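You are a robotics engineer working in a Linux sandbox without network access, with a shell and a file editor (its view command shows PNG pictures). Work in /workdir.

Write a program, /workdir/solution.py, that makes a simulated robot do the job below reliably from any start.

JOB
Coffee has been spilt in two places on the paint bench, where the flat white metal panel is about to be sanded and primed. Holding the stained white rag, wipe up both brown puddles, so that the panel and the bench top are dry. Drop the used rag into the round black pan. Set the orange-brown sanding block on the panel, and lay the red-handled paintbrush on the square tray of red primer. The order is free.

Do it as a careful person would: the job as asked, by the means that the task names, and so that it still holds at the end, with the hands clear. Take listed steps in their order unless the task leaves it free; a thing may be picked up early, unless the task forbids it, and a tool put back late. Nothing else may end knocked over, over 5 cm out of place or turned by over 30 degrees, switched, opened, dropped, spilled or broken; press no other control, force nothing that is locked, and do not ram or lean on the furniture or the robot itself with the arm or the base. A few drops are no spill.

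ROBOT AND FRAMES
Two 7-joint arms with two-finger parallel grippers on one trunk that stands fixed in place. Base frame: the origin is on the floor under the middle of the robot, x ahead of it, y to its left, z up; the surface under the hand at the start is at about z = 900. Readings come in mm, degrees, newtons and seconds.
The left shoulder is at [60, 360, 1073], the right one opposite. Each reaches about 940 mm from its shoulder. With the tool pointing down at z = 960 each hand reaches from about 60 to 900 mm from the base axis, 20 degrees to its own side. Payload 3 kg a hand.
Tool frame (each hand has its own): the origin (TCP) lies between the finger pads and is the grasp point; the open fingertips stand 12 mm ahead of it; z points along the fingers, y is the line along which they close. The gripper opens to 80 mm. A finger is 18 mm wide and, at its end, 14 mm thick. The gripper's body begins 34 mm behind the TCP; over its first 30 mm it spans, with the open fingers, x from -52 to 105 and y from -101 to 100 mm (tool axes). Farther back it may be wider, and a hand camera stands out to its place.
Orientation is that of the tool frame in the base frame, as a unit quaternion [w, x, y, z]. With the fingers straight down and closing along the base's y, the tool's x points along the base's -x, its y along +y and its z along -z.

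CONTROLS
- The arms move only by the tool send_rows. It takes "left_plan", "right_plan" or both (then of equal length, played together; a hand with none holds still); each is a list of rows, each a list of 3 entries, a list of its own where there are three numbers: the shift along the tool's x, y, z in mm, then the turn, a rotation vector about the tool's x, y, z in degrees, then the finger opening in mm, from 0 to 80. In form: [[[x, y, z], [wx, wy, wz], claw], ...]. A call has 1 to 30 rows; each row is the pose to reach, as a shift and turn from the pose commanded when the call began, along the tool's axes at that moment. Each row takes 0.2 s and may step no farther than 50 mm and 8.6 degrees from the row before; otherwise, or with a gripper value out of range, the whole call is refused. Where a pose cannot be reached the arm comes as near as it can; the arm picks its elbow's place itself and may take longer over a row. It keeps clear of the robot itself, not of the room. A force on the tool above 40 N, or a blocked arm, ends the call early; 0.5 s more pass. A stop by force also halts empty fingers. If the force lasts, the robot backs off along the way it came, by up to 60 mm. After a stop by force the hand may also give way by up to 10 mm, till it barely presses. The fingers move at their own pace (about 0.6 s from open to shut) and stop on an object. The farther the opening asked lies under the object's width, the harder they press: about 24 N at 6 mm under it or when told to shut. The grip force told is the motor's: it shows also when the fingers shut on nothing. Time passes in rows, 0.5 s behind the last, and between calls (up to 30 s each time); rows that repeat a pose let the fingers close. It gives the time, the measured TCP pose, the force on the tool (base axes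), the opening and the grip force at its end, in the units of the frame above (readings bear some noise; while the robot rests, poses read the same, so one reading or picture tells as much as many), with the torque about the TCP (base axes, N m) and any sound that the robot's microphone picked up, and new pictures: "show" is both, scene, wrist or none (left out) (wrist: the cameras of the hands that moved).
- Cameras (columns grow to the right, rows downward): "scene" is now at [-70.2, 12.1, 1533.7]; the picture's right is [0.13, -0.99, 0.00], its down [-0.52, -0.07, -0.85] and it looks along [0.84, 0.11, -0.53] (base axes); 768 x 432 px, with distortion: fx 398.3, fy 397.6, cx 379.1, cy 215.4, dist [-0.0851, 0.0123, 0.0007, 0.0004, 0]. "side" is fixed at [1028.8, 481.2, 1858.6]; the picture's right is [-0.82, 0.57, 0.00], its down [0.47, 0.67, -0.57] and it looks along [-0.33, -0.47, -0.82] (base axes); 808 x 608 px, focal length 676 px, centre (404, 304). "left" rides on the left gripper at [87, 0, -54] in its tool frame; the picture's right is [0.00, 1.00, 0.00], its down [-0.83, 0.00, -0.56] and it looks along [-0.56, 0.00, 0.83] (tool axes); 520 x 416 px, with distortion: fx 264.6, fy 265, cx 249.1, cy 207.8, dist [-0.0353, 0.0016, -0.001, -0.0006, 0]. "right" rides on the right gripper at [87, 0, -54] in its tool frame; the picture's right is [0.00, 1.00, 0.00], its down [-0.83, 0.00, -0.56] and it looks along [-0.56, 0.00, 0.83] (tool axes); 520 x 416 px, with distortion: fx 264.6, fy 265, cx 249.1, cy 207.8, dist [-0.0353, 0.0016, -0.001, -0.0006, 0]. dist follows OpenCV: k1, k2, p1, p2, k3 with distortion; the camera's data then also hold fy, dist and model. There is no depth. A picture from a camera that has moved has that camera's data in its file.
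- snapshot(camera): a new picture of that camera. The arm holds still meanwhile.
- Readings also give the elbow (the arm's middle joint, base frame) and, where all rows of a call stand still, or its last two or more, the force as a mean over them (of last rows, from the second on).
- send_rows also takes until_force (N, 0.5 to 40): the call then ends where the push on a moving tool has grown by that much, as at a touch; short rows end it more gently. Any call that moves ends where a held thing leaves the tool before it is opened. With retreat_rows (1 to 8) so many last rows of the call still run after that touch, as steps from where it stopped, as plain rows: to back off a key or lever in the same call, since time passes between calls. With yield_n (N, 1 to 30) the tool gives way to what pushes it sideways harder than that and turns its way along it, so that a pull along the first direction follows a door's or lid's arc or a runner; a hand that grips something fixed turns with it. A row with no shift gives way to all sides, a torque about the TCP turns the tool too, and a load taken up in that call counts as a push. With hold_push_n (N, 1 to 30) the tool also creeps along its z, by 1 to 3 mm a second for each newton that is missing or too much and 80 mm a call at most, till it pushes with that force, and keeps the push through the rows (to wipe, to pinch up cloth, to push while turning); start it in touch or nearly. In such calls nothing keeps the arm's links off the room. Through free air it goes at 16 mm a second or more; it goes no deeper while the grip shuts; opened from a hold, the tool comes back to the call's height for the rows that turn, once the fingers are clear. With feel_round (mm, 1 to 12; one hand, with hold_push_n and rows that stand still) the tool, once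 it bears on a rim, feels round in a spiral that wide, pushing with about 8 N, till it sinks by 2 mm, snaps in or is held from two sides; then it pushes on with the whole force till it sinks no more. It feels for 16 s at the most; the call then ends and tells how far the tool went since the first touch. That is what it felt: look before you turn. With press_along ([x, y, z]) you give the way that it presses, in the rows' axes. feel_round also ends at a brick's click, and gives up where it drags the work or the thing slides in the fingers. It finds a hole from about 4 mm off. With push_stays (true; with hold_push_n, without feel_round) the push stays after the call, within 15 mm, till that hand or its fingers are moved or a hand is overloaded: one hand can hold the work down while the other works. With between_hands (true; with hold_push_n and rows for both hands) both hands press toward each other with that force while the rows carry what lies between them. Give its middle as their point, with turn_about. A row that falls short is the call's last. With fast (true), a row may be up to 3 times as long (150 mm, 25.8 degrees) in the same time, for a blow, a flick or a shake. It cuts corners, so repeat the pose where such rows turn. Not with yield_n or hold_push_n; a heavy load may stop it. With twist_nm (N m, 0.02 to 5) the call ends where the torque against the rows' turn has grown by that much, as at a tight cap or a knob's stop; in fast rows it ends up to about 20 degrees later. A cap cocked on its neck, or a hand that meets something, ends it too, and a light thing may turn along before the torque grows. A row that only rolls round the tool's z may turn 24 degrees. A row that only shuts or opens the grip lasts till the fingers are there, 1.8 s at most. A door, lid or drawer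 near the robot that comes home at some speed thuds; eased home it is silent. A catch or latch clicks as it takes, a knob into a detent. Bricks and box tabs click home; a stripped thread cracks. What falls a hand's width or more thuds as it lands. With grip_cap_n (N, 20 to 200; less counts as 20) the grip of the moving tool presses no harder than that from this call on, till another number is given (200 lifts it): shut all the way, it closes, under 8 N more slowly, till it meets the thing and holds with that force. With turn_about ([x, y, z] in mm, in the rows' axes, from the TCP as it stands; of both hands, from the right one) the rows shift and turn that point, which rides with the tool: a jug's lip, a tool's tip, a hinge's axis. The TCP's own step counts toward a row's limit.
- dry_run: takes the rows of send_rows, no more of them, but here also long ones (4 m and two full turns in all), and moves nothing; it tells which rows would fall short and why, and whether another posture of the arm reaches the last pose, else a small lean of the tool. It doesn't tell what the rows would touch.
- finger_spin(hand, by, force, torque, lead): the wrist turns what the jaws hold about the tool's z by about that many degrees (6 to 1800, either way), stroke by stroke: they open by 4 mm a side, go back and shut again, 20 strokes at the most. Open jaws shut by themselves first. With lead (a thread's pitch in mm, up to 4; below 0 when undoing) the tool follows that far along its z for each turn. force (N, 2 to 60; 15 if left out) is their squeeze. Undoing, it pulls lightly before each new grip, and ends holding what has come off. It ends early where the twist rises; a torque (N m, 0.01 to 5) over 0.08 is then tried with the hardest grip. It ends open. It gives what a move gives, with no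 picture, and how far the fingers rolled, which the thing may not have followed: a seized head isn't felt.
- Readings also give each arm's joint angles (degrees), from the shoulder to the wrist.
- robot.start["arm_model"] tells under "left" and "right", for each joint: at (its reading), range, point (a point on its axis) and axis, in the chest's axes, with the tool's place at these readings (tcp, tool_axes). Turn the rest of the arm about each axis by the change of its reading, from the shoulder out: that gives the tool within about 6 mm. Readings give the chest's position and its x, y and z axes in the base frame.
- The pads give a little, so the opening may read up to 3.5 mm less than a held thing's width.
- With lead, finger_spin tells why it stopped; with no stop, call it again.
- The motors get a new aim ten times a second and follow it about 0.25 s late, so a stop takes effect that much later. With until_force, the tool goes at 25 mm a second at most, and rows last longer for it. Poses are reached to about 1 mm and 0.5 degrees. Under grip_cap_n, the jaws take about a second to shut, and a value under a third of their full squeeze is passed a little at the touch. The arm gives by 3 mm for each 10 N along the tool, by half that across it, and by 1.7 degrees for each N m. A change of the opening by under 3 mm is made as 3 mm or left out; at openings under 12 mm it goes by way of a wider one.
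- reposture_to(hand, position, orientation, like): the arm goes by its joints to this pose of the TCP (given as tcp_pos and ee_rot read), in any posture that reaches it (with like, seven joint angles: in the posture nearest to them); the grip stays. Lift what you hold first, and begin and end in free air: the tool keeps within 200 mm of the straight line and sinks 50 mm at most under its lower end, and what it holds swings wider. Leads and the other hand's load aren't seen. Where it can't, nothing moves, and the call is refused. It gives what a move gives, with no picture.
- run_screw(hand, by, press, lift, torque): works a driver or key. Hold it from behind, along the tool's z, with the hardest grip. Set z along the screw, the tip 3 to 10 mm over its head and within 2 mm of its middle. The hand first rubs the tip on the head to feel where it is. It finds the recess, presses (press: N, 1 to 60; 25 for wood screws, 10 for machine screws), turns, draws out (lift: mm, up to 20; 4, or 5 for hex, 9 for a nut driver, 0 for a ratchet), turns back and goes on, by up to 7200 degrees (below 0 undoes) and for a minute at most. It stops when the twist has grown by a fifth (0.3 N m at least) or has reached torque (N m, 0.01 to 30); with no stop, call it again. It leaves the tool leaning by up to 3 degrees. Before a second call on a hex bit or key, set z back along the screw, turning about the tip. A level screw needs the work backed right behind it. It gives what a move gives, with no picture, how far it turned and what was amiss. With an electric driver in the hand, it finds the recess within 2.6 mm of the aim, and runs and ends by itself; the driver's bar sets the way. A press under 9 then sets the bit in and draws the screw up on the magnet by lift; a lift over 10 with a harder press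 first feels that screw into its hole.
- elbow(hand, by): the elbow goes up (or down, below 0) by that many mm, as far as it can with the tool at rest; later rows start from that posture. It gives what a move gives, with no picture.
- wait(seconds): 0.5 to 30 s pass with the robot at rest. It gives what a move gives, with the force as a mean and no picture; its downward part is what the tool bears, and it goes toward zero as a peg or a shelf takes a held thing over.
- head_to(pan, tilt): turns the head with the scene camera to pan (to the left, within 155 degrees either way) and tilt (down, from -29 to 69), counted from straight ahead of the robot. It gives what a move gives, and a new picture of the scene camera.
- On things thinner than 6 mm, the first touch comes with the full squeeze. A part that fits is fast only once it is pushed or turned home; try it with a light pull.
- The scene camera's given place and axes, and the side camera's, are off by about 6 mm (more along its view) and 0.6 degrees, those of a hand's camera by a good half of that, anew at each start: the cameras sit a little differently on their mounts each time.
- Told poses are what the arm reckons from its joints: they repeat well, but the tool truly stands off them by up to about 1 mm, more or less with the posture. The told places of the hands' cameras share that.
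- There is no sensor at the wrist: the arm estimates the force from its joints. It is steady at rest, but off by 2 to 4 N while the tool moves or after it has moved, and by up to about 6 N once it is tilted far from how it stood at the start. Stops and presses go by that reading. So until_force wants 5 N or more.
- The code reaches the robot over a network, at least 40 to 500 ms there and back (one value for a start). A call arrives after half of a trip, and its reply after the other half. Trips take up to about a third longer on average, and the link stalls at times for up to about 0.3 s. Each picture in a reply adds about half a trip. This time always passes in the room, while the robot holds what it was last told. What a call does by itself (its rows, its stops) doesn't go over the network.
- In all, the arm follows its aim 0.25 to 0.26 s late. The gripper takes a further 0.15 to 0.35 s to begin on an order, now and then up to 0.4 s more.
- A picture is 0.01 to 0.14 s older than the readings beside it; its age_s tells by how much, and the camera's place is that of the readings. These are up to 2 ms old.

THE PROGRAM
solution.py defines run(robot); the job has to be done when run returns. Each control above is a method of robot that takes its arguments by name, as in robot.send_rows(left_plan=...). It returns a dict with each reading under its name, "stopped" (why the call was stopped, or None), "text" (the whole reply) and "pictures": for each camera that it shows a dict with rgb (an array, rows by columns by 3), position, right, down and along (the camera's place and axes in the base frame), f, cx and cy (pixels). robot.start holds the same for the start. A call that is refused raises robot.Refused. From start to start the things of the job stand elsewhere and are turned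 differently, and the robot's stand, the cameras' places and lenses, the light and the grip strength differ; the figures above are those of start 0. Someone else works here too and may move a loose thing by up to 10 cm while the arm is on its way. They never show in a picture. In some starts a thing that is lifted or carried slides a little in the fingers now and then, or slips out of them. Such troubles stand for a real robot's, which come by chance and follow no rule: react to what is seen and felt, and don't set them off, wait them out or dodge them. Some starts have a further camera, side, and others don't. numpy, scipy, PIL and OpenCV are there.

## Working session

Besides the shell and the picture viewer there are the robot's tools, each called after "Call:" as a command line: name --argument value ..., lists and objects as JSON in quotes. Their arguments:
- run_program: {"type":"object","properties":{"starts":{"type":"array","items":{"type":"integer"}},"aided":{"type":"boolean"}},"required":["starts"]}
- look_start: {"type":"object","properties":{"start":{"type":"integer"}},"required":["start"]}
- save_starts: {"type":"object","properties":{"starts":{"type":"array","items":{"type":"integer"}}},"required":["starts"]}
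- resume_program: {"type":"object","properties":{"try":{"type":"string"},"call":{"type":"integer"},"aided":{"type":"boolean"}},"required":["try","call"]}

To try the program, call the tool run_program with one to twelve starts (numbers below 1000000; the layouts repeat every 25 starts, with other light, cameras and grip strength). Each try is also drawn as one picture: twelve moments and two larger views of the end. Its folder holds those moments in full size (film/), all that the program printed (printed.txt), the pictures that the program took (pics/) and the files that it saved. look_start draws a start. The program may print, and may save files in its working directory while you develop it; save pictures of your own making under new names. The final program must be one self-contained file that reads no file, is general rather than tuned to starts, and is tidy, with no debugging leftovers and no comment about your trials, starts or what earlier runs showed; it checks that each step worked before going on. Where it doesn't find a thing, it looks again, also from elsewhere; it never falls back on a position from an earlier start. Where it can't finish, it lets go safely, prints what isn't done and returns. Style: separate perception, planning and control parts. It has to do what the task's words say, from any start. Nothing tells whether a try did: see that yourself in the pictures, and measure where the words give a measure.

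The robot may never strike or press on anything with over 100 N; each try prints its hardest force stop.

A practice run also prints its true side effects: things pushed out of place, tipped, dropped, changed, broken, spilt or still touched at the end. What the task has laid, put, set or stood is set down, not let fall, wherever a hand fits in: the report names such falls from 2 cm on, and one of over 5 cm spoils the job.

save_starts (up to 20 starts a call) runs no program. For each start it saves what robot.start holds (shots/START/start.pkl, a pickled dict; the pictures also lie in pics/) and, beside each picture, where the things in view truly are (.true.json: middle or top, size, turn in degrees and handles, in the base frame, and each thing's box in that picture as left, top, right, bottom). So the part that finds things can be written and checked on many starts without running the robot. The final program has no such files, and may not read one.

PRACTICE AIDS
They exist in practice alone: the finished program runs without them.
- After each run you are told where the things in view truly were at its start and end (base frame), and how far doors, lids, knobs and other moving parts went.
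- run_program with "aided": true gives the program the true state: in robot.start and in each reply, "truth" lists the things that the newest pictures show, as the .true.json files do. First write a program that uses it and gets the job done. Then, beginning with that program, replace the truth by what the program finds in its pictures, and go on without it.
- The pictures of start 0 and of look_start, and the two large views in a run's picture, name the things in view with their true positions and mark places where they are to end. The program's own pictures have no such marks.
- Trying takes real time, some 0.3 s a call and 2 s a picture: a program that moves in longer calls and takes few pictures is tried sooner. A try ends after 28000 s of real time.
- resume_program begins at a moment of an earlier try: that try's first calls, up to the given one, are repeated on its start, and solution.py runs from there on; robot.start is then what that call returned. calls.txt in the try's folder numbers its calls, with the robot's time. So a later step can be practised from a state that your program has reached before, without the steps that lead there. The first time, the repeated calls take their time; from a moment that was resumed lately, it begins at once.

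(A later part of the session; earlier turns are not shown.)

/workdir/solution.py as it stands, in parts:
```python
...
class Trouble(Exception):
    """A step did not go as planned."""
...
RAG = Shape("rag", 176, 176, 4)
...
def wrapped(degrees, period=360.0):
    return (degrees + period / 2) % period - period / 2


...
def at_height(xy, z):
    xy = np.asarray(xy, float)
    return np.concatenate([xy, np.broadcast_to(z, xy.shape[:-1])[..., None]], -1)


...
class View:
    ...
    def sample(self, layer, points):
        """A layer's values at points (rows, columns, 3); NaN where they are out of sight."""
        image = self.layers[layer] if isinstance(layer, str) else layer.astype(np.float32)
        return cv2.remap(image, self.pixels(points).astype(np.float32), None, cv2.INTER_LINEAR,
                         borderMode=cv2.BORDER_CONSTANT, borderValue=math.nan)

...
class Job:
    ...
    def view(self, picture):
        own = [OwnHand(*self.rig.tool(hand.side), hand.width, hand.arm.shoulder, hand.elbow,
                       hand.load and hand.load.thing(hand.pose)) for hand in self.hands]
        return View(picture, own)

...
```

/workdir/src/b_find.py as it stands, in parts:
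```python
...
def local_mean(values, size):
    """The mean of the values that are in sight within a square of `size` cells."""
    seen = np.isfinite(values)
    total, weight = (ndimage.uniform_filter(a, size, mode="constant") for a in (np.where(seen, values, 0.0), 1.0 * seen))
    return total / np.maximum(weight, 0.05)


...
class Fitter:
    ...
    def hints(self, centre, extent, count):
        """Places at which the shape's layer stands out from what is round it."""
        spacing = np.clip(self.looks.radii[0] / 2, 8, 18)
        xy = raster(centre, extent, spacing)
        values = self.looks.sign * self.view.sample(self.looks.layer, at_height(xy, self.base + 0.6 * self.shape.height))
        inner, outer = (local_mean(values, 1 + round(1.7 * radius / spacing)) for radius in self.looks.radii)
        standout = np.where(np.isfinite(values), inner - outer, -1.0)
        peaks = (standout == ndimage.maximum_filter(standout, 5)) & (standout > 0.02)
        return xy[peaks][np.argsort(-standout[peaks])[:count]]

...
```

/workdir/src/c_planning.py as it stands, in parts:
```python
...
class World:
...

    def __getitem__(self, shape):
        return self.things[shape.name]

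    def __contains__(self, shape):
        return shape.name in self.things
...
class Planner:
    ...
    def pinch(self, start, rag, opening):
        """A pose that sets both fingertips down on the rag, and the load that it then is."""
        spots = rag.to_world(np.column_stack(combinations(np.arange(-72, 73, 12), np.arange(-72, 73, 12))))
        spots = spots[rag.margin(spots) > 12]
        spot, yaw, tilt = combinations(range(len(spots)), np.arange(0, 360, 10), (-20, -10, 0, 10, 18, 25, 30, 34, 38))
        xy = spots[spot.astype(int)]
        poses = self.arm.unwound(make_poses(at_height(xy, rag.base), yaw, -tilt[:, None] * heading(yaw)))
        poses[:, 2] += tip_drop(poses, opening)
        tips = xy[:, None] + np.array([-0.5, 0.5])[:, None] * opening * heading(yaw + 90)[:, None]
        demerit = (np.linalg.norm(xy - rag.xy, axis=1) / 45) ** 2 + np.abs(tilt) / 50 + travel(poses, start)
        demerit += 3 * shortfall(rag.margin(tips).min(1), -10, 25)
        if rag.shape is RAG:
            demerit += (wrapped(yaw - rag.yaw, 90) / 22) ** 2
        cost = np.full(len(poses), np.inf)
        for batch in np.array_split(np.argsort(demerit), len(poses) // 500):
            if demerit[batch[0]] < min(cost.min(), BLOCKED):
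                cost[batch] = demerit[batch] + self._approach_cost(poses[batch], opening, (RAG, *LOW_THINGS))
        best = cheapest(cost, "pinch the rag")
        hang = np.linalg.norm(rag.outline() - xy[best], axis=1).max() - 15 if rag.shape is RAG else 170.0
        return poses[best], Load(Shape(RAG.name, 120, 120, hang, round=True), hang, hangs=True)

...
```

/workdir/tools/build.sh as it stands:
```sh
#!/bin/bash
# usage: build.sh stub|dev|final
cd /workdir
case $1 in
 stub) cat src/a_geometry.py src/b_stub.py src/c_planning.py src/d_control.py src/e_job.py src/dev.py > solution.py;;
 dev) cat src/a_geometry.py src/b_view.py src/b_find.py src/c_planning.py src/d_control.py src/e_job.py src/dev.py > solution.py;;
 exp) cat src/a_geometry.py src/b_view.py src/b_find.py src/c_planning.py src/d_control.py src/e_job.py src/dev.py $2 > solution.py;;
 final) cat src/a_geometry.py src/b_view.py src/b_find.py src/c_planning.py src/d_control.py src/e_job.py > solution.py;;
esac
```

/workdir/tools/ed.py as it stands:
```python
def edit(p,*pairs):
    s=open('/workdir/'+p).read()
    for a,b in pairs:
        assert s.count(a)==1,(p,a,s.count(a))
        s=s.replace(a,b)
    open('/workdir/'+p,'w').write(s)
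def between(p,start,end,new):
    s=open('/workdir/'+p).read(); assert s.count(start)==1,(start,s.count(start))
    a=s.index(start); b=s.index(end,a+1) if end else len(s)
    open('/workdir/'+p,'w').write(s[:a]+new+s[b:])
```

Call:
run_program --starts '[1015,55,56,52,113,121,58,1001,1010,1032]' --aided true

```text
start 1015: the program ran to its end; ended at 61 s after 25 calls; force stops 0; side effects: white rag is still touched; white rag was laid on the spill, not wiped over it; picture: runs/025_start1015/film.png
truly, at the start (base frame, mm): shop rag middle [756.0, -263.0, 901.0], its own corners [[734.0, -139.0, 901.0], [634.0, -285.0, 901.0], [779.0, -381.0, 903.0], [878.0, -243.0, 901.0]], 100% lying open; oil drain pan middle [573.0, -163.0, 930.0], turned 45.0 degrees; sanding block middle [926.0, 529.0, 915.0], turned 179.0 degrees; trailer door patch middle [580.0, 99.0, 906.0], turned -135.0 degrees; paint brush middle [725.0, 327.0, 908.0], turned -157.0 degrees; primer tray middle [877.0, 226.0, 908.0], turned 45.0 degrees
truly, at the end (base frame, mm): shop rag middle [774.0, -258.0, 976.0], its own corners [[777.0, -196.0, 929.0], [774.0, -271.0, 901.0], [819.0, -304.0, 964.0], [796.0, -261.0, 933.0]], 26% lying open; oil drain pan middle [573.0, -163.0, 930.0], turned 45.0 degrees; sanding block middle [926.0, 529.0, 915.0], turned 179.0 degrees; trailer door patch middle [580.0, 99.0, 906.0], turned -135.0 degrees; paint brush middle [725.0, 327.0, 908.0], turned -157.0 degrees; primer tray middle [877.0, 226.0, 908.0], turned 45.0 degrees; spray gun trigger middle [1054.0, 8.0, 964.0], turned to -0.0 degrees (shut 0.0, open 22.0); spray gun hose middle [1043.0, 44.0, 906.0]; spray gun middle [1075.0, 28.0, 999.0], turned -135.0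 degrees
truly, parts that move: spray gun trigger turns from 0 (shut) to 22 (open) degrees: -0 at the start, -0 to -0 on the way, -0 at the end
HELD after 0 losses; width 2.2 [ 769.3 -257.4 1033.9  139.9   -0.    -0.1]
UNDONE None 60.7

start 55: the program ran to its end; ended at 62 s after 25 calls; force stops 0; side effects: white rag is still touched; white rag was laid on the spill, not wiped over it; picture: runs/025_start55/film.png
truly, at the start (base frame, mm): shop rag middle [756.0, -263.0, 901.0], its own corners [[734.0, -139.0, 901.0], [634.0, -285.0, 901.0], [779.0, -381.0, 903.0], [878.0, -243.0, 901.0]], 100% lying open; oil drain pan middle [573.0, -163.0, 930.0], turned 45.0 degrees; sanding block middle [895.0, 375.0, 915.0], turned -116.0 degrees; trailer door patch middle [580.0, 99.0, 906.0], turned -135.0 degrees; paint brush middle [716.0, 397.0, 908.0], turned -143.0 degrees; primer tray middle [877.0, 226.0, 908.0], turned 45.0 degrees
truly, at the end (base frame, mm): shop rag middle [753.0, -256.0, 986.0], its own corners [[708.0, -224.0, 955.0], [718.0, -256.0, 914.0], [786.0, -298.0, 941.0], [778.0, -252.0, 930.0]], 25% lying open; oil drain pan middle [573.0, -163.0, 930.0], turned 45.0 degrees; sanding block middle [895.0, 375.0, 915.0], turned -116.0 degrees; trailer door patch middle [580.0, 99.0, 906.0], turned -135.0 degrees; paint brush middle [716.0, 397.0, 908.0], turned -143.0 degrees; primer tray middle [877.0, 226.0, 908.0], turned 45.0 degrees; spray gun trigger middle [1054.0, 8.0, 964.0], turned to -0.0 degrees (shut 0.0, open 22.0); spray gun hose middle [1043.0, 44.0, 906.0]; spray gun middle [1075.0, 28.0, 999.0], turned -135.0 degrees
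truly, parts that move: spray gun trigger turns from 0 (shut) to 22 (open) degrees: -0 at the start, -0 to -0 on the way, -0 at the end
HELD after 0 losses; width 2.2 [ 766.6 -255.8 1034.7  139.8    0.5    0.1]
UNDONE None 61.8

start 56: the program ran to its end; ended at 69 s after 25 calls; force stops 0; side effects: white rag is still touched; white rag was laid on the spill, not wiped over it; picture: runs/025_start56/film.png
truly, at the start (base frame, mm): shop rag middle [721.0, -298.0, 901.0], its own corners [[698.0, -175.0, 901.0], [599.0, -320.0, 901.0], [743.0, -416.0, 903.0], [843.0, -278.0, 901.0]], 100% lying open; oil drain pan middle [537.0, -198.0, 930.0], turned 45.0 degrees; sanding block middle [945.0, 386.0, 915.0], turned 115.0 degrees; trailer door patch middle [544.0, 64.0, 906.0], turned -135.0 degrees; paint brush middle [769.0, 407.0, 908.0], turned -139.0 degrees; primer tray middle [841.0, 191.0, 908.0], turned 45.0 degrees
truly, at the end (base frame, mm): shop rag middle [727.0, -295.0, 981.0], its own corners [[688.0, -259.0, 945.0], [706.0, -289.0, 907.0], [786.0, -319.0, 944.0], [737.0, -315.0, 930.0]], 24% lying open; oil drain pan middle [537.0, -198.0, 930.0], turned 45.0 degrees; sanding block middle [945.0, 386.0, 915.0], turned 115.0 degrees; trailer door patch middle [544.0, 64.0, 906.0], turned -135.0 degrees; paint brush middle [769.0, 407.0, 908.0], turned -139.0 degrees; primer tray middle [841.0, 191.0, 908.0], turned 45.0 degrees; spray gun trigger middle [1019.0, -28.0, 964.0], turned to -0.0 degrees (shut 0.0, open 22.0); spray gun hose middle [1007.0, 9.0, 906.0]; spray gun middle [1040.0, -7.0, 999.0], turned -135.0 degrees
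truly, parts that move: spray gun trigger turns from 0 (shut) to 22 (open) degrees: -0 at the start, -0 to -0 on the way, -0 at the end
HELD after 0 losses; width 2.2 [ 725.4 -288.8 1034.1  139.9    0.5    0.1]
UNDONE None 69.1

start 52: the program ran to its end; ended at 61 s after 24 calls; force stops 0; side effects: white rag is still touched; white rag was laid on the spill, not wiped over it; picture: runs/025_start52/film.png
truly, at the start (base frame, mm): shop rag middle [721.0, -369.0, 901.0], its own corners [[698.0, -245.0, 901.0], [599.0, -391.0, 901.0], [743.0, -487.0, 903.0], [843.0, -349.0, 901.0]], 100% lying open; oil drain pan middle [537.0, -269.0, 930.0], turned 45.0 degrees; sanding block middle [952.0, 426.0, 915.0], turned -83.0 degrees; trailer door patch middle [544.0, -7.0, 906.0], turned -135.0 degrees; paint brush middle [713.0, 187.0, 908.0], turned 39.0 degrees; primer tray middle [841.0, 120.0, 908.0], turned 45.0 degrees
truly, at the end (base frame, mm): shop rag middle [725.0, -365.0, 983.0], its own corners [[689.0, -328.0, 940.0], [702.0, -371.0, 910.0], [760.0, -418.0, 949.0], [750.0, -368.0, 931.0]], 28% lying open; oil drain pan middle [537.0, -269.0, 930.0], turned 45.0 degrees; sanding block middle [952.0, 426.0, 915.0], turned -83.0 degrees; trailer door patch middle [544.0, -7.0, 906.0], turned -135.0 degrees; paint brush middle [713.0, 187.0, 908.0], turned 39.0 degrees; primer tray middle [841.0, 120.0, 908.0], turned 45.0 degrees; spray gun trigger middle [1019.0, -98.0, 964.0], turned to -0.0 degrees (shut 0.0, open 22.0); spray gun hose middle [1007.0, -62.0, 906.0]; spray gun middle [1040.0, -77.0, 999.0], turned -135.0 degrees
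truly, parts that move: spray gun trigger turns from 0 (shut) to 22 (open) degrees: -0 at the start, -0 to -0 on the way, -0 at the end
HELD after 0 losses; width 2.1 [ 730.4 -363.4 1034.   139.8    0.5    0.2]
UNDONE None 61.3

start 113: the program ran to its end; ended at 56 s after 24 calls; force stops 0; side effects: white rag is still touched; white rag was laid on the spill, not wiped over it; picture: runs/025_start113/film.png
truly, at the start (base frame, mm): shop rag middle [721.0, -227.0, 901.0], its own corners [[698.0, -104.0, 901.0], [599.0, -250.0, 901.0], [743.0, -346.0, 903.0], [843.0, -208.0, 901.0]], 100% lying open; oil drain pan middle [537.0, -127.0, 930.0], turned 45.0 degrees; sanding block middle [902.0, 500.0, 915.0], turned -145.0 degrees; trailer door patch middle [545.0, 134.0, 906.0], turned -135.0 degrees; paint brush middle [708.0, 329.0, 908.0], turned -140.0 degrees; primer tray middle [842.0, 261.0, 908.0], turned 45.0 degrees
truly, at the end (base frame, mm): shop rag middle [717.0, -212.0, 986.0], its own corners [[721.0, -161.0, 948.0], [663.0, -204.0, 936.0], [693.0, -252.0, 931.0], [749.0, -156.0, 949.0]], 25% lying open; oil drain pan middle [537.0, -127.0, 930.0], turned 45.0 degrees; sanding block middle [902.0, 500.0, 915.0], turned -145.0 degrees; trailer door patch middle [545.0, 134.0, 906.0], turned -135.0 degrees; paint brush middle [708.0, 329.0, 908.0], turned -140.0 degrees; primer tray middle [842.0, 261.0, 908.0], turned 45.0 degrees; spray gun trigger middle [1019.0, 43.0, 964.0], turned to -0.0 degrees (shut 0.0, open 22.0); spray gun hose middle [1007.0, 79.0, 906.0]; spray gun middle [1040.0, 64.0, 999.0], turned -135.0 degrees
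truly, parts that move: spray gun trigger turns from 0 (shut) to 22 (open) degrees: -0 at the start, -0 to -0 on the way, -0 at the end
HELD after 0 losses; width 2.1 [ 728.6 -222.1 1034.5   50.2    0.4    0.3]
UNDONE None 55.5

start 121: the program ran to its end; ended at 59 s after 25 calls; force stops 0; side effects: white rag is still touched; white rag was laid on the spill, not wiped over it; picture: runs/025_start121/film.png
truly, at the start (base frame, mm): shop rag middle [756.0, -263.0, 901.0], its own corners [[734.0, -139.0, 901.0], [634.0, -285.0, 901.0], [779.0, -381.0, 903.0], [878.0, -243.0, 901.0]], 100% lying open; oil drain pan middle [573.0, -163.0, 930.0], turned 45.0 degrees; sanding block middle [925.0, 489.0, 915.0], turned 65.0 degrees; trailer door patch middle [580.0, 99.0, 906.0], turned -135.0 degrees; paint brush middle [795.0, 380.0, 908.0], turned 118.0 degrees; primer tray middle [877.0, 226.0, 908.0], turned 45.0 degrees
truly, at the end (base frame, mm): shop rag middle [773.0, -262.0, 993.0], its own corners [[728.0, -282.0, 960.0], [733.0, -273.0, 920.0], [835.0, -263.0, 961.0], [821.0, -246.0, 955.0]], 20% lying open; oil drain pan middle [573.0, -163.0, 930.0], turned 45.0 degrees; sanding block middle [925.0, 489.0, 915.0], turned 65.0 degrees; trailer door patch middle [580.0, 99.0, 906.0], turned -135.0 degrees; paint brush middle [795.0, 380.0, 908.0], turned 118.0 degrees; primer tray middle [877.0, 226.0, 908.0], turned 45.0 degrees; spray gun trigger middle [1054.0, 8.0, 964.0], turned to -0.0 degrees (shut 0.0, open 22.0); spray gun hose middle [1043.0, 44.0, 906.0]; spray gun middle [1075.0, 28.0, 999.0], turned -135.0 degrees
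truly, parts that move: spray gun trigger turns from 0 (shut) to 22 (open) degrees: -0 at the start, -0 to -0 on the way, -0 at the end
HELD after 0 losses; width 2.3 [ 768.  -253.6 1034.7  140.     0.3    0.1]
UNDONE None 58.9

start 58: the program ran to its end; ended at 66 s after 24 calls; force stops 0; side effects: white rag is still touched; white rag was laid on the spill, not wiped over it; picture: runs/025_start58/film.png
truly, at the start (base frame, mm): shop rag middle [721.0, -298.0, 901.0], its own corners [[698.0, -175.0, 901.0], [599.0, -320.0, 901.0], [743.0, -417.0, 903.0], [843.0, -278.0, 901.0]], 100% lying open; oil drain pan middle [537.0, -198.0, 930.0], turned 45.0 degrees; sanding block middle [914.0, 396.0, 915.0], turned 73.0 degrees; trailer door patch middle [544.0, 64.0, 906.0], turned -135.0 degrees; paint brush middle [829.0, 464.0, 908.0], turned -137.0 degrees; primer tray middle [841.0, 191.0, 908.0], turned 45.0 degrees
truly, at the end (base frame, mm): shop rag middle [722.0, -290.0, 986.0], its own corners [[680.0, -245.0, 952.0], [697.0, -281.0, 911.0], [770.0, -353.0, 958.0], [740.0, -291.0, 929.0]], 26% lying open; oil drain pan middle [537.0, -198.0, 930.0], turned 45.0 degrees; sanding block middle [914.0, 396.0, 915.0], turned 73.0 degrees; trailer door patch middle [544.0, 64.0, 906.0], turned -135.0 degrees; paint brush middle [829.0, 464.0, 908.0], turned -137.0 degrees; primer tray middle [841.0, 191.0, 908.0], turned 45.0 degrees; spray gun trigger middle [1019.0, -28.0, 964.0], turned to -0.0 degrees (shut 0.0, open 22.0); spray gun hose middle [1007.0, 8.0, 906.0]; spray gun middle [1040.0, -7.0, 999.0], turned -135.0 degrees
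truly, parts that move: spray gun trigger turns from 0 (shut) to 22 (open) degrees: -0 at the start, -0 to -0 on the way, -0 at the end
HELD after 0 losses; width 2.2 [ 729.4 -290.3 1034.2  140.     0.5    0.3]
UNDONE None 66.3

start 1001: the program ran to its end; ended at 61 s after 25 calls; force stops 0; side effects: white rag is still touched; white rag was laid on the spill, not wiped over it; picture: runs/025_start1001/film.png
truly, at the start (base frame, mm): shop rag middle [970.0, -251.0, 901.0], its own corners [[867.0, -179.0, 901.0], [900.0, -353.0, 901.0], [1070.0, -318.0, 903.0], [1042.0, -150.0, 901.0]], 100% lying open; oil drain pan middle [770.0, -310.0, 930.0], turned 90.0 degrees; sanding block middle [648.0, 377.0, 915.0], turned 42.0 degrees; trailer door patch middle [590.0, -120.0, 906.0], turned -90.0 degrees; paint brush middle [487.0, 281.0, 908.0], turned 83.0 degrees; primer tray middle [710.0, 180.0, 908.0], turned 90.0 degrees; paint mixer lid middle [907.0, 480.0, 1157.0], turned to -0.0 degrees (shut 0.0, open 100.0)
truly, at the end (base frame, mm): shop rag middle [928.0, -222.0, 1015.0], its own corners [[859.0, -200.0, 1046.0], [876.0, -224.0, 949.0], [985.0, -213.0, 932.0], [923.0, -216.0, 987.0]], 25% lying open; oil drain pan middle [770.0, -310.0, 930.0], turned 90.0 degrees; sanding block middle [648.0, 377.0, 915.0], turned 42.0 degrees; trailer door patch middle [590.0, -120.0, 906.0], turned -90.0 degrees; paint brush middle [487.0, 281.0, 908.0], turned 83.0 degrees; primer tray middle [710.0, 180.0, 908.0], turned 90.0 degrees; spray gun trigger middle [990.0, 151.0, 964.0], turned to -0.0 degrees (shut 0.0, open 22.0); spray gun middle [990.0, 181.0, 999.0], turned -90.0 degrees; spray gun hose middle [956.0,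 169.0, 906.0]
truly, parts that move: paint mixer lid turns from 0 (shut) to 100 (open) degrees: -0 at the start, -0 to -0 on the way, -0 at the end; spray gun trigger turns from 0 (shut) to 22 (open) degrees: -0 at the start, -0 to -0 on the way, -0 at the end
HELD after 0 losses; width 2.2 [ 909.4 -219.  1077.5  179.8   30.2    0.1]
UNDONE None 61.0

start 1010: the program ran to its end; ended at 60 s after 25 calls; force stops 0; side effects: white rag is still touched; white rag was laid on the spill, not wiped over it; picture: runs/025_start1010/film.png
truly, at the start (base frame, mm): shop rag middle [970.0, -251.0, 901.0], its own corners [[867.0, -180.0, 901.0], [900.0, -353.0, 901.0], [1070.0, -319.0, 903.0], [1042.0, -151.0, 901.0]], 100% lying open; oil drain pan middle [770.0, -310.0, 930.0], turned 90.0 degrees; sanding block middle [733.0, 458.0, 915.0], turned 146.0 degrees; trailer door patch middle [590.0, -120.0, 906.0], turned -90.0 degrees; paint brush middle [539.0, 391.0, 908.0], turned -58.0 degrees; primer tray middle [710.0, 180.0, 908.0], turned 90.0 degrees
truly, at the end (base frame, mm): shop rag middle [929.0, -227.0, 1018.0], its own corners [[863.0, -222.0, 1022.0], [867.0, -241.0, 974.0], [972.0, -224.0, 938.0], [944.0, -207.0, 967.0]], 19% lying open; oil drain pan middle [770.0, -310.0, 930.0], turned 90.0 degrees; sanding block middle [733.0, 458.0, 915.0], turned 146.0 degrees; trailer door patch middle [590.0, -120.0, 906.0], turned -90.0 degrees; paint brush middle [539.0, 391.0, 908.0], turned -58.0 degrees; primer tray middle [710.0, 180.0, 908.0], turned 90.0 degrees; spray gun trigger middle [990.0, 151.0, 964.0], turned to -0.0 degrees (shut 0.0, open 22.0); spray gun middle [990.0, 181.0, 999.0], turned -90.0 degrees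; spray gun hose middle [956.0, 168.0, 906.0]
truly, parts that move: spray gun trigger turns from 0 (shut) to 22 (open) degrees: -0 at the start, -0 to -0 on the way, -0 at the end
HELD after 0 losses; width 2.2 [ 914.5 -230.7 1077.7  180.1   30.9    0.4]
UNDONE None 60.3

start 1032: the program ran to its end; ended at 77 s after 32 calls; force stops 0; side effects: white rag is still touched; white rag was laid on the spill, not wiped over it; picture: runs/025_start1032/film.png
truly, at the start (base frame, mm): shop rag middle [770.0, 249.0, 901.0], its own corners [[667.0, 321.0, 901.0], [700.0, 147.0, 901.0], [870.0, 182.0, 903.0], [842.0, 349.0, 901.0]], 100% lying open; oil drain pan middle [570.0, 190.0, 930.0], turned 90.0 degrees; sanding block middle [511.0, 898.0, 915.0], turned 95.0 degrees; trailer door patch middle [390.0, 380.0, 906.0], turned -90.0 degrees; paint brush middle [339.0, 579.0, 908.0], turned -173.0 degrees; primer tray middle [510.0, 680.0, 908.0], turned 90.0 degrees
truly, at the end (base frame, mm): shop rag middle [771.0, 262.0, 989.0], its own corners [[695.0, 239.0, 969.0], [709.0, 234.0, 925.0], [845.0, 252.0, 933.0], [851.0, 286.0, 976.0]], 19% lying open; oil drain pan middle [570.0, 190.0, 930.0], turned 90.0 degrees; sanding block middle [511.0, 898.0, 915.0], turned 95.0 degrees; trailer door patch middle [390.0, 380.0, 906.0], turned -90.0 degrees; paint brush middle [339.0, 579.0, 908.0], turned -173.0 degrees; primer tray middle [510.0, 680.0, 908.0], turned 90.0 degrees; spray gun trigger middle [790.0, 651.0, 964.0], turned to -0.0 degrees (shut 0.0, open 22.0); spray gun hose middle [756.0, 669.0, 906.0]; spray gun middle [790.0, 681.0, 999.0], turned -90.0 degrees
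truly, parts that move: spray gun trigger turns from 0 (shut) to 22 (open) degrees: -0 at the start, -0 to -0 on the way, -0 at the end; paint mixer lid turns from 0 (shut) to 100 (open) degrees: -0 at the start, -0 to -0 on the way, -0 at the end; paint mixer timer dial turns from 0 (shut) to 180 (open) degrees: 0 at the start, 0 to 0 on the way, 0 at the end
HELD after 0 losses; width 2.5 [ 770.3  269.2 1035.4 -169.8    0.4    0.2]
UNDONE None 77.4
```

```bash
cd /workdir && tools/build.sh final && cat > tools/lint.py <<'E'
import ast,re,collections
src=open('/workdir/solution.py').read(); tree=ast.parse(src)
for i,l in enumerate(src.split('\n'),1):
    if len(l)>120: print('long',i,len(l),l.strip()[:70])
    if l!=l.rstrip(): print('trailing',i)
words=collections.Counter(re.findall(r'[A-Za-z_]\w*',src))
for n in ast.walk(tree):
    names=[]
    if isinstance(n,(ast.FunctionDef,ast.ClassDef)): names=[n.name]
    elif isinstance(n,ast.Name) and isinstance(n.ctx,ast.Store): names=[n.id]
    elif isinstance(n,ast.Attribute) and isinstance(n.ctx,ast.Store): names=[n.attr]
    elif isinstance(n,ast.alias): names=[n.asname or n.name]
    for x in names:
        if words[x]<2 and x not in('run','_'): print('unused',x,getattr(n,'lineno',0))
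for f in ast.walk(tree):
    if isinstance(f,ast.FunctionDef):
        loads={n.id for n in ast.walk(f) if isinstance(n,ast.Name) and isinstance(n.ctx,ast.Load)}
        for a in f.args.args:
            if a.arg not in loads and a.arg!='self': print('unused arg',f.name,a.arg)
        for n in ast.walk(f):
            if isinstance(n,ast.Name) and isinstance(n.ctx,ast.Store) and n.id not in loads and n.id!='_': print('unused local',f.name,n.id)
print(len(src.split('\n')),'lines')
E
python3 tools/lint.py; grep -n "print(\|open(" solution.py; grep -n "#" solution.py | grep -v "====" 
```

```text
long 610 121 total, weight = (ndimage.uniform_filter(a, size, mode="constant") for 
long 649 121 values = self.looks.sign * self.view.sample(self.looks.layer, at_heigh
unused __getitem__ 879
unused __contains__ 882
1949 lines
1593:                print(trouble)
1889:                print(trouble)
1901:                print("Setback:", trouble)
1905:                    print("Setback:", further)
1948:    print("Not done: " + "; ".join(undone) if undone else "The job is done.")
28:# Geometry
184:# A hand pose is [x, y, z, yaw, lean x, lean y]: the tool points down, is turned by yaw (not
185:# wrapped, so that it follows the last joint), and then leans its fingers toward (lean x, lean y).
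223:# The hand as boxes in its tool frame: (x range, y range, z range).
290:# Perception
754:    # ---- The rag, once it has been handled ----
794:    # ---- Puddles and the pan ----
859:# Planning
1347:# Control
1488:# The job
1523:    # ---- Getting about ----
1547:    # ---- Looking ----
1661:    # ---- The rag ----
1785:    # ---- The block and the brush ----
1859:    # ---- Setbacks ----
1908:    # ---- The whole job ----
```

```bash
cd /workdir && PYTHONPATH=tools python3 - <<'E'
from ed import *
edit('src/b_find.py',("""    total, weight = (ndimage.uniform_filter(a, size, mode="constant") for a in (np.where(seen, values, 0.0), 1.0 * seen))
    return total / np.maximum(weight, 0.05)
""","""    total = ndimage.uniform_filter(np.where(seen, values, 0.0), size, mode="constant")
    weight = ndimage.uniform_filter(1.0 * seen, size, mode="constant")
    return total / np.maximum(weight, 0.05)
"""),("""        values = self.looks.sign * self.view.sample(self.looks.layer, at_height(xy, self.base + 0.6 * self.shape.height))
""","""        points = at_height(xy, self.base + 0.6 * self.shape.height)
        values = self.looks.sign * self.view.sample(self.looks.layer, points)
"""))
edit('src/c_planning.py',("""    def __getitem__(self, shape):
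        return""","""    def __getitem__(self, shape):
        if shape not in self:
            raise Trouble(f"the {shape.name} has not been found")
        return"""),("""        if rag.shape is RAG:
            demerit += (wrapped(yaw - rag.yaw, 90) / 22) ** 2
""","""        if rag.shape is RAG:
            askew = wrapped(yaw - rag.yaw, 90)
            demerit += (askew / 22) ** 2
"""),('''        """A pose that sets both fingertips down on the rag, and the load that it then is."""''','''        """A pose that sets both fingertips down on the rag, square to its edges, and the load that it then is."""'''))
E
tools/build.sh final && python3 tools/lint.py && cp solution.py scratch/final_v2.py && python3 -c "
import importlib.util as u; s=u.spec_from_file_location('s','solution.py'); m=u.module_from_spec(s); import sys; sys.modules['s']=m; s.loader.exec_module(m); print('ok')"
```

```text
unused __getitem__ 881
unused __contains__ 886
1954 lines
ok
```

Call:
run_program --starts '[200,201,202,203,204,205,206,207,208,209,210,211]'

```text
start 200: the program ran to its end; ended at 530 s after 231 calls; force stops 0; side effects: none; picture: runs/026_start200/film.png
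truly, at the start (base frame, mm): shop rag middle [970.0, -251.0, 901.0], its own corners [[867.0, -179.0, 901.0], [900.0, -353.0, 901.0], [1070.0, -318.0, 903.0], [1042.0, -150.0, 901.0]], 100% lying open; oil drain pan middle [770.0, -310.0, 930.0], turned 90.0 degrees; sanding block middle [617.0, 437.0, 915.0], turned -93.0 degrees; trailer door patch middle [590.0, -120.0, 906.0], turned -90.0 degrees; paint brush middle [496.0, 283.0, 908.0], turned -92.0 degrees; primer tray middle [710.0, 180.0, 908.0], turned 90.0 degrees; paint mixer lid middle [907.0, 480.0, 1157.0], turned to -0.0 degrees (shut 0.0, open 100.0); paint mixer timer dial middle [786.0, 530.0, 955.0], turned to 0.0 degrees (shut 0.0, open 180.0); sealed enamel can middle [590.0, 600.0, 950.0], turned -90.0 degrees
truly, at the end (base frame, mm): shop rag middle [782.0, -307.0, 919.0], its own corners [[706.0, -319.0, 921.0], [721.0, -325.0, 905.0], [804.0, -305.0, 905.0], [833.0, -279.0, 905.0]], 26% lying open; oil drain pan middle [770.0, -310.0, 930.0], turned 90.0 degrees; sanding block middle [591.0, -130.0, 927.0], turned 90.0 degrees; trailer door patch middle [590.0, -120.0, 906.0], turned -90.0 degrees; paint brush middle [711.0, 187.0, 923.0], turned -90.0 degrees; primer tray middle [710.0, 180.0, 908.0], turned 90.0 degrees
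truly, parts that move: paint mixer lid turns from 0 (shut) to 100 (open) degrees: -0 at the start, -0 to -0 on the way, -0 at the end; paint mixer timer dial turns from 0 (shut) to 180 (open) degrees: 0 at the start, 0 to 0 on the way, 0 at the end; spray gun trigger turns from 0 (shut) to 22 (open) degrees: -0 at the start, -0 to -0 on the way, -0 at the end; paint bench disc drawer slides from 0 (shut) to 359 (open) mm: 0 at the start, 0 to 0 on the way, 0 at the end; paint bench buckle drawer slides from 0 (shut) to 359 (open) mm: 0 at the start, 0 to 0 on the way, 0 at the end
Setback: the paintbrush is not on the tray
Setback: the paintbrush does not stay in place
Setback: the paintbrush does not stay in place
The job is done.

start 201: the program ran to its end; ended at 348 s after 130 calls; force stops 0; side effects: none; picture: runs/026_start201/film.png
truly, at the start (base frame, mm): shop rag middle [970.0, -251.0, 901.0], its own corners [[867.0, -179.0, 901.0], [900.0, -353.0, 901.0], [1070.0, -318.0, 903.0], [1042.0, -150.0, 901.0]], 100% lying open; oil drain pan middle [770.0, -310.0, 930.0], turned 90.0 degrees; sanding block middle [648.0, 377.0, 915.0], turned 42.0 degrees; trailer door patch middle [590.0, -120.0, 906.0], turned -90.0 degrees; paint brush middle [487.0, 281.0, 908.0], turned 83.0 degrees; primer tray middle [710.0, 180.0, 908.0], turned 90.0 degrees; paint mixer lid middle [907.0, 480.0, 1157.0], turned to -0.0 degrees (shut 0.0, open 100.0)
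truly, at the end (base frame, mm): shop rag middle [776.0, -316.0, 920.0], its own corners [[737.0, -271.0, 928.0], [717.0, -335.0, 905.0], [787.0, -364.0, 905.0], [823.0, -286.0, 905.0]], 29% lying open; oil drain pan middle [770.0, -310.0, 930.0], turned 90.0 degrees; sanding block middle [593.0, -120.0, 927.0], turned -90.0 degrees; trailer door patch middle [592.0, -119.0, 906.0], turned -90.0 degrees; paint brush middle [710.0, 179.0, 923.0], turned 90.0 degrees; primer tray middle [710.0, 180.0, 908.0], turned 90.0 degrees
truly, parts that move: paint mixer lid turns from 0 (shut) to 100 (open) degrees: -0 at the start, -0 to -0 on the way, -0 at the end; spray gun trigger turns from 0 (shut) to 22 (open) degrees: -0 at the start, -0 to -0 on the way, -0 at the end; paint mixer timer dial turns from 0 (shut) to 180 (open) degrees: 0 at the start, 0 to 0 on the way, 0 at the end; paint bench disc drawer slides from 0 (shut) to 359 (open) mm: 0 at the start, 0 to 0 on the way, 0 at the end; paint bench buckle drawer slides from 0 (shut) to 359 (open) mm: 0 at the start, 0 to 0 on the way, 0 at the end
The job is done.

start 202: the program ran to its end; ended at 421 s after 146 calls; force stops 0; side effects: none; picture: runs/026_start202/film.png
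truly, at the start (base frame, mm): shop rag middle [721.0, -369.0, 901.0], its own corners [[698.0, -245.0, 901.0], [599.0, -391.0, 901.0], [743.0, -487.0, 903.0], [843.0, -349.0, 901.0]], 100% lying open; oil drain pan middle [537.0, -269.0, 930.0], turned 45.0 degrees; sanding block middle [952.0, 426.0, 915.0], turned -83.0 degrees; trailer door patch middle [544.0, -7.0, 906.0], turned -135.0 degrees; paint brush middle [713.0, 187.0, 908.0], turned 39.0 degrees; primer tray middle [841.0, 120.0, 908.0], turned 45.0 degrees
truly, at the end (base frame, mm): shop rag middle [529.0, -284.0, 923.0], its own corners [[504.0, -294.0, 905.0], [509.0, -292.0, 905.0], [546.0, -334.0, 905.0], [545.0, -285.0, 905.0]], 27% lying open; oil drain pan middle [537.0, -269.0, 930.0], turned 45.0 degrees; sanding block middle [545.0, -9.0, 927.0], turned -135.0 degrees; trailer door patch middle [544.0, -7.0, 906.0], turned -135.0 degrees; paint brush middle [845.0, 122.0, 923.0], turned 166.0 degrees; primer tray middle [841.0, 120.0, 908.0], turned 45.0 degrees
truly, parts that move: spray gun trigger turns from 0 (shut) to 22 (open) degrees: -0 at the start, -0 to -0 on the way, -0 at the end; paint mixer lid turns from 0 (shut) to 100 (open) degrees: -0 at the start, -0 to -0 on the way, -0 at the end; paint mixer timer dial turns from 0 (shut) to 180 (open) degrees: 0 at the start, 0 to 0 on the way, 0 at the end; paint bench disc drawer slides from 0 (shut) to 359 (open) mm: 0 at the start, 0 to 0 on the way, 0 at the end; paint bench buckle drawer slides from 0 (shut) to 359 (open) mm: 0 at the start, 0 to 0 on the way, 0 at the end
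The job is done.

start 203: the program ran to its end; ended at 379 s after 147 calls; force stops 0; side effects: none; picture: runs/026_start203/film.png
truly, at the start (base frame, mm): shop rag middle [721.0, -369.0, 901.0], its own corners [[698.0, -246.0, 901.0], [599.0, -391.0, 901.0], [743.0, -487.0, 903.0], [843.0, -349.0, 901.0]], 100% lying open; oil drain pan middle [537.0, -269.0, 930.0], turned 45.0 degrees; sanding block middle [961.0, 425.0, 915.0], turned -49.0 degrees; trailer door patch middle [544.0, -7.0, 906.0], turned -135.0 degrees; paint brush middle [675.0, 249.0, 908.0], turned -161.0 degrees; primer tray middle [841.0, 120.0, 908.0], turned 45.0 degrees
truly, at the end (base frame, mm): shop rag middle [543.0, -266.0, 927.0], its own corners [[476.0, -261.0, 905.0], [537.0, -285.0, 932.0], [587.0, -305.0, 905.0], [561.0, -252.0, 905.0]], 28% lying open; oil drain pan middle [537.0, -269.0, 930.0], turned 45.0 degrees; sanding block middle [542.0, -8.0, 927.0], turned -134.0 degrees; trailer door patch middle [544.0, -7.0, 906.0], turned -135.0 degrees; paint brush middle [846.0, 120.0, 923.0], turned -180.0 degrees; primer tray middle [841.0, 120.0, 908.0], turned 45.0 degrees
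truly, parts that move: spray gun trigger turns from 0 (shut) to 22 (open) degrees: -0 at the start, -0 to -0 on the way, -0 at the end; paint mixer lid turns from 0 (shut) to 100 (open) degrees: -0 at the start, -0 to -0 on the way, -0 at the end; paint mixer timer dial turns from 0 (shut) to 180 (open) degrees: 0 at the start, 0 to 0 on the way, 0 at the end; paint bench buckle drawer slides from 0 (shut) to 359 (open) mm: 0 at the start, 0 to 0 on the way, 0 at the end
The job is done.

start 204: the program ran to its end; ended at 304 s after 125 calls; force stops 0; side effects: none; picture: runs/026_start204/film.png
truly, at the start (base frame, mm): shop rag middle [685.0, -333.0, 901.0], its own corners [[663.0, -210.0, 901.0], [563.0, -356.0, 901.0], [708.0, -452.0, 903.0], [807.0, -313.0, 901.0]], 100% lying open; oil drain pan middle [502.0, -233.0, 930.0], turned 45.0 degrees; sanding block middle [886.0, 460.0, 915.0], turned -2.0 degrees; trailer door patch middle [509.0, 28.0, 906.0], turned -135.0 degrees; paint brush middle [710.0, 341.0, 908.0], turned -118.0 degrees; primer tray middle [806.0, 156.0, 908.0], turned 45.0 degrees
truly, at the end (base frame, mm): shop rag middle [504.0, -221.0, 919.0], its own corners [[460.0, -247.0, 905.0], [526.0, -258.0, 905.0], [481.0, -209.0, 905.0], [434.0, -238.0, 905.0]], 30% lying open; oil drain pan middle [502.0, -233.0, 930.0], turned 45.0 degrees; sanding block middle [511.0, 30.0, 927.0], turned 45.0 degrees; trailer door patch middle [509.0, 28.0, 906.0], turned -135.0 degrees; paint brush middle [811.0, 160.0, 923.0], turned -151.0 degrees; primer tray middle [806.0, 156.0, 908.0], turned 45.0 degrees
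truly, parts that move: spray gun trigger turns from 0 (shut) to 22 (open) degrees: -0 at the start, -0 to -0 on the way, -0 at the end; paint mixer lid turns from 0 (shut) to 100 (open) degrees: -0 at the start, -0 to -0 on the way, -0 at the end; paint mixer timer dial turns from 0 (shut) to 180 (open) degrees: 0 at the start, 0 to 0 on the way, 0 at the end; paint bench disc drawer slides from 0 (shut) to 359 (open) mm: 0 at the start, 0 to 0 on the way, 0 at the end; paint bench buckle drawer slides from 0 (shut) to 359 (open) mm: 0 at the start, 0 to 0 on the way, 0 at the end
The job is done.

start 205: the program ran to its end; ended at 303 s after 124 calls; force stops 0; side effects: none; picture: runs/026_start205/film.png
truly, at the start (base frame, mm): shop rag middle [756.0, -263.0, 901.0], its own corners [[734.0, -139.0, 901.0], [634.0, -285.0, 901.0], [779.0, -381.0, 903.0], [878.0, -243.0, 901.0]], 100% lying open; oil drain pan middle [573.0, -163.0, 930.0], turned 45.0 degrees; sanding block middle [895.0, 375.0, 915.0], turned -116.0 degrees; trailer door patch middle [580.0, 99.0, 906.0], turned -135.0 degrees; paint brush middle [716.0, 397.0, 908.0], turned -143.0 degrees; primer tray middle [877.0, 226.0, 908.0], turned 45.0 degrees
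truly, at the end (base frame, mm): shop rag middle [556.0, -140.0, 923.0], its own corners [[526.0, -195.0, 905.0], [588.0, -104.0, 905.0], [548.0, -130.0, 905.0], [512.0, -181.0, 905.0]], 26% lying open; oil drain pan middle [573.0, -163.0, 930.0], turned 45.0 degrees; sanding block middle [579.0, 100.0, 927.0], turned -135.0 degrees; trailer door patch middle [580.0, 99.0, 906.0], turned -135.0 degrees; paint brush middle [878.0, 228.0, 923.0], turned -150.0 degrees; primer tray middle [877.0, 226.0, 908.0], turned 45.0 degrees
truly, parts that move: spray gun trigger turns from 0 (shut) to 22 (open) degrees: -0 at the start, -0 to -0 on the way, -0 at the end; paint mixer timer dial turns from 0 (shut) to 180 (open) degrees: 0 at the start, 0 to 0 on the way, 0 at the end; paint mixer lid turns from 0 (shut) to 100 (open) degrees: -0 at the start, -0 to -0 on the way, -0 at the end
The job is done.

start 206: the program ran to its end; ended at 381 s after 148 calls; force stops 0; side effects: none; picture: runs/026_start206/film.png
truly, at the start (base frame, mm): shop rag middle [721.0, -298.0, 901.0], its own corners [[698.0, -175.0, 901.0], [599.0, -320.0, 901.0], [743.0, -417.0, 903.0], [843.0, -278.0, 901.0]], 100% lying open; oil drain pan middle [537.0, -198.0, 930.0], turned 45.0 degrees; sanding block middle [945.0, 386.0, 915.0], turned 115.0 degrees; trailer door patch middle [544.0, 64.0, 906.0], turned -135.0 degrees; paint brush middle [769.0, 407.0, 908.0], turned -139.0 degrees; primer tray middle [841.0, 191.0, 908.0], turned 45.0 degrees
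truly, at the end (base frame, mm): shop rag middle [537.0, -217.0, 924.0], its own corners [[492.0, -245.0, 905.0], [552.0, -240.0, 905.0], [547.0, -207.0, 905.0], [473.0, -225.0, 905.0]], 28% lying open; oil drain pan middle [537.0, -198.0, 930.0], turned 45.0 degrees; sanding block middle [547.0, 60.0, 927.0], turned 45.0 degrees; trailer door patch middle [544.0, 64.0, 906.0], turned -135.0 degrees; paint brush middle [843.0, 193.0, 923.0], turned -150.0 degrees; primer tray middle [841.0, 191.0, 908.0], turned 45.0 degrees
truly, parts that move: spray gun trigger turns from 0 (shut) to 22 (open) degrees: -0 at the start, -0 to -0 on the way, -0 at the end; paint mixer lid turns from 0 (shut) to 100 (open) degrees: -0 at the start, -0 to -0 on the way, -0 at the end; paint mixer timer dial turns from 0 (shut) to 180 (open) degrees: 0 at the start, 0 to 0 on the way, 0 at the end; paint bench disc drawer slides from 0 (shut) to 359 (open) mm: 0 at the start, 0 to 0 on the way, 0 at the end; paint bench buckle drawer slides from 0 (shut) to 359 (open) mm: 0 at the start, 0 to 0 on the way, 0 at the end
The job is done.

start 207: the program ran to its end; ended at 378 s after 142 calls; force stops 0; side effects: none; picture: runs/026_start207/film.png
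truly, at the start (base frame, mm): shop rag middle [770.0, 249.0, 901.0], its own corners [[667.0, 320.0, 901.0], [700.0, 147.0, 901.0], [870.0, 181.0, 903.0], [842.0, 349.0, 901.0]], 100% lying open; oil drain pan middle [570.0, 190.0, 930.0], turned 90.0 degrees; sanding block middle [511.0, 898.0, 915.0], turned 95.0 degrees; trailer door patch middle [390.0, 380.0, 906.0], turned -90.0 degrees; paint brush middle [339.0, 579.0, 908.0], turned -173.0 degrees; primer tray middle [510.0, 680.0, 908.0], turned 90.0 degrees
truly, at the end (base frame, mm): shop rag middle [568.0, 202.0, 922.0], its own corners [[617.0, 245.0, 905.0], [521.0, 236.0, 905.0], [529.0, 198.0, 905.0], [630.0, 219.0, 905.0]], 29% lying open; oil drain pan middle [570.0, 190.0, 930.0], turned 90.0 degrees; sanding block middle [385.0, 373.0, 927.0], turned 120.0 degrees; trailer door patch middle [390.0, 380.0, 906.0], turned -90.0 degrees; paint brush middle [514.0, 689.0, 923.0], turned -89.0 degrees; primer tray middle [510.0, 680.0, 908.0], turned 90.0 degrees
truly, parts that move: spray gun trigger turns from 0 (shut) to 22 (open) degrees: -0 at the start, -0 to -0 on the way, -0 at the end; paint mixer lid turns from 0 (shut) to 100 (open) degrees: -0 at the start, -0 to -0 on the way, -0 at the end; paint mixer timer dial turns from 0 (shut) to 180 (open) degrees: 0 at the start, 0 to 0 on the way, 0 at the end
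The job is done.

start 208: the program ran to its end; ended at 369 s after 136 calls; force stops 0; side effects: none; picture: runs/026_start208/film.png
truly, at the start (base frame, mm): shop rag middle [721.0, -298.0, 901.0], its own corners [[698.0, -175.0, 901.0], [599.0, -320.0, 901.0], [743.0, -416.0, 903.0], [843.0, -278.0, 901.0]], 100% lying open; oil drain pan middle [537.0, -198.0, 930.0], turned 45.0 degrees; sanding block middle [914.0, 396.0, 915.0], turned 73.0 degrees; trailer door patch middle [544.0, 64.0, 906.0], turned -135.0 degrees; paint brush middle [829.0, 464.0, 908.0], turned -137.0 degrees; primer tray middle [841.0, 191.0, 908.0], turned 45.0 degrees
truly, at the end (base frame, mm): shop rag middle [539.0, -209.0, 922.0], its own corners [[453.0, -188.0, 905.0], [521.0, -228.0, 907.0], [557.0, -186.0, 905.0], [538.0, -195.0, 915.0]], 28% lying open; oil drain pan middle [537.0, -198.0, 930.0], turned 45.0 degrees; sanding block middle [545.0, 67.0, 927.0], turned 45.0 degrees; trailer door patch middle [544.0, 64.0, 906.0], turned -135.0 degrees; paint brush middle [845.0, 194.0, 923.0], turned -151.0 degrees; primer tray middle [841.0, 191.0, 908.0], turned 45.0 degrees
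truly, parts that move: spray gun trigger turns from 0 (shut) to 22 (open) degrees: -0 at the start, -0 to -0 on the way, -0 at the end; paint mixer lid turns from 0 (shut) to 100 (open) degrees: -0 at the start, -0 to -0 on the way, -0 at the end; paint mixer timer dial turns from 0 (shut) to 180 (open) degrees: 0 at the start, 0 to 0 on the way, 0 at the end; paint bench disc drawer slides from 0 (shut) to 359 (open) mm: 0 at the start, 0 to 0 on the way, 0 at the end; paint bench buckle drawer slides from 0 (shut) to 359 (open) mm: 0 at the start, 0 to 0 on the way, 0 at the end
The job is done.

start 209: the program ran to its end; ended at 361 s after 132 calls; force stops 0; side effects: none; picture: runs/026_start209/film.png
truly, at the start (base frame, mm): shop rag middle [721.0, -298.0, 901.0], its own corners [[698.0, -175.0, 901.0], [599.0, -320.0, 901.0], [743.0, -416.0, 903.0], [843.0, -278.0, 901.0]], 100% lying open; oil drain pan middle [537.0, -198.0, 930.0], turned 45.0 degrees; sanding block middle [926.0, 494.0, 915.0], turned 28.0 degrees; trailer door patch middle [544.0, 64.0, 906.0], turned -135.0 degrees; paint brush middle [689.0, 295.0, 908.0], turned -67.0 degrees; primer tray middle [841.0, 191.0, 908.0], turned 45.0 degrees
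truly, at the end (base frame, mm): shop rag middle [524.0, -195.0, 921.0], its own corners [[480.0, -189.0, 907.0], [506.0, -220.0, 905.0], [602.0, -206.0, 905.0], [529.0, -173.0, 905.0]], 32% lying open; oil drain pan middle [537.0, -198.0, 930.0], turned 45.0 degrees; sanding block middle [546.0, 61.0, 927.0], turned 44.0 degrees; trailer door patch middle [544.0, 64.0, 906.0], turned -135.0 degrees; paint brush middle [844.0, 193.0, 923.0], turned -150.0 degrees; primer tray middle [841.0, 191.0, 908.0], turned 45.0 degrees
truly, parts that move: spray gun trigger turns from 0 (shut) to 22 (open) degrees: -0 at the start, -0 to -0 on the way, -0 at the end; paint mixer lid turns from 0 (shut) to 100 (open) degrees: -0 at the start, -0 to -0 on the way, -0 at the end; paint mixer timer dial turns from 0 (shut) to 180 (open) degrees: 0 at the start, 0 to 0 on the way, 0 at the end; paint bench buckle drawer slides from 0 (shut) to 359 (open) mm: 0 at the start, 0 to 0 on the way, 0 at the end
The job is done.

start 210: the program ran to its end; ended at 428 s after 178 calls; force stops 0; side effects: none; picture: runs/026_start210/film.png
truly, at the start (base frame, mm): shop rag middle [970.0, -251.0, 901.0], its own corners [[867.0, -179.0, 901.0], [900.0, -353.0, 901.0], [1070.0, -318.0, 903.0], [1042.0, -150.0, 901.0]], 100% lying open; oil drain pan middle [770.0, -310.0, 930.0], turned 90.0 degrees; sanding block middle [733.0, 458.0, 915.0], turned 146.0 degrees; trailer door patch middle [590.0, -120.0, 906.0], turned -90.0 degrees; paint brush middle [539.0, 391.0, 908.0], turned -58.0 degrees; primer tray middle [710.0, 180.0, 908.0], turned 90.0 degrees; paint mixer lid middle [907.0, 480.0, 1157.0], turned to -0.0 degrees (shut 0.0, open 100.0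)
truly, at the end (base frame, mm): shop rag middle [773.0, -322.0, 919.0], its own corners [[728.0, -272.0, 905.0], [716.0, -318.0, 905.0], [771.0, -382.0, 912.0], [810.0, -290.0, 905.0]], 33% lying open; oil drain pan middle [770.0, -310.0, 930.0], turned 90.0 degrees; sanding block middle [591.0, -120.0, 927.0], turned 90.0 degrees; trailer door patch middle [590.0, -120.0, 906.0], turned -90.0 degrees; paint brush middle [712.0, 186.0, 923.0], turned -90.0 degrees; primer tray middle [710.0, 180.0, 908.0], turned 90.0 degrees
truly, parts that move: paint mixer lid turns from 0 (shut) to 100 (open) degrees: -0 at the start, -0 to -0 on the way, -0 at the end; spray gun trigger turns from 0 (shut) to 22 (open) degrees: -0 at the start, -0 to -0 on the way, -0 at the end; paint mixer timer dial turns from 0 (shut) to 180 (open) degrees: 0 at the start, 0 to 0 on the way, 0 at the end; paint bench disc drawer slides from 0 (shut) to 359 (open) mm: 0 at the start, 0 to 0 on the way, 0 at the end; paint bench buckle drawer slides from 0 (shut) to 359 (open) mm: 0 at the start, 0 to 0 on the way, 0 at the end
Setback: the rag does not stay in place
The job is done.

start 211: the program ran to its end; ended at 469 s after 173 calls; force stops 0; side effects: none; picture: runs/026_start211/film.png
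truly, at the start (base frame, mm): shop rag middle [756.0, -333.0, 901.0], its own corners [[734.0, -210.0, 901.0], [634.0, -356.0, 901.0], [779.0, -452.0, 903.0], [878.0, -314.0, 901.0]], 100% lying open; oil drain pan middle [573.0, -233.0, 930.0], turned 45.0 degrees; sanding block middle [946.0, 501.0, 915.0], turned 49.0 degrees; trailer door patch middle [580.0, 28.0, 906.0], turned -135.0 degrees; paint brush middle [716.0, 271.0, 908.0], turned 18.0 degrees; primer tray middle [877.0, 155.0, 908.0], turned 45.0 degrees
truly, at the end (base frame, mm): shop rag middle [561.0, -245.0, 923.0], its own corners [[532.0, -250.0, 905.0], [572.0, -275.0, 905.0], [569.0, -267.0, 905.0], [525.0, -238.0, 905.0]], 26% lying open; oil drain pan middle [573.0, -233.0, 930.0], turned 45.0 degrees; sanding block middle [577.0, 28.0, 927.0], turned 45.0 degrees; trailer door patch middle [580.0, 28.0, 906.0], turned -135.0 degrees; paint brush middle [875.0, 154.0, 923.0], turned 165.0 degrees; primer tray middle [877.0, 155.0, 908.0], turned 45.0 degrees
truly, parts that move: spray gun trigger turns from 0 (shut) to 22 (open) degrees: -0 at the start, -0 to -0 on the way, -0 at the end; paint mixer timer dial turns from 0 (shut) to 180 (open) degrees: 0 at the start, 0 to 0 on the way, 0 at the end; paint mixer lid turns from 0 (shut) to 100 (open) degrees: -0 at the start, -0 to -0 on the way, -0 at the end; paint bench disc drawer slides from 0 (shut) to 359 (open) mm: 0 at the start, 0 to 0 on the way, 0 at the end; paint bench buckle drawer slides from 0 (shut) to 359 (open) mm: 0 at the start, 0 to 0 on the way, 0 at the end
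Setback: the paintbrush is not in the fingers
Setback: the paintbrush is not in the fingers
The job is done.
```

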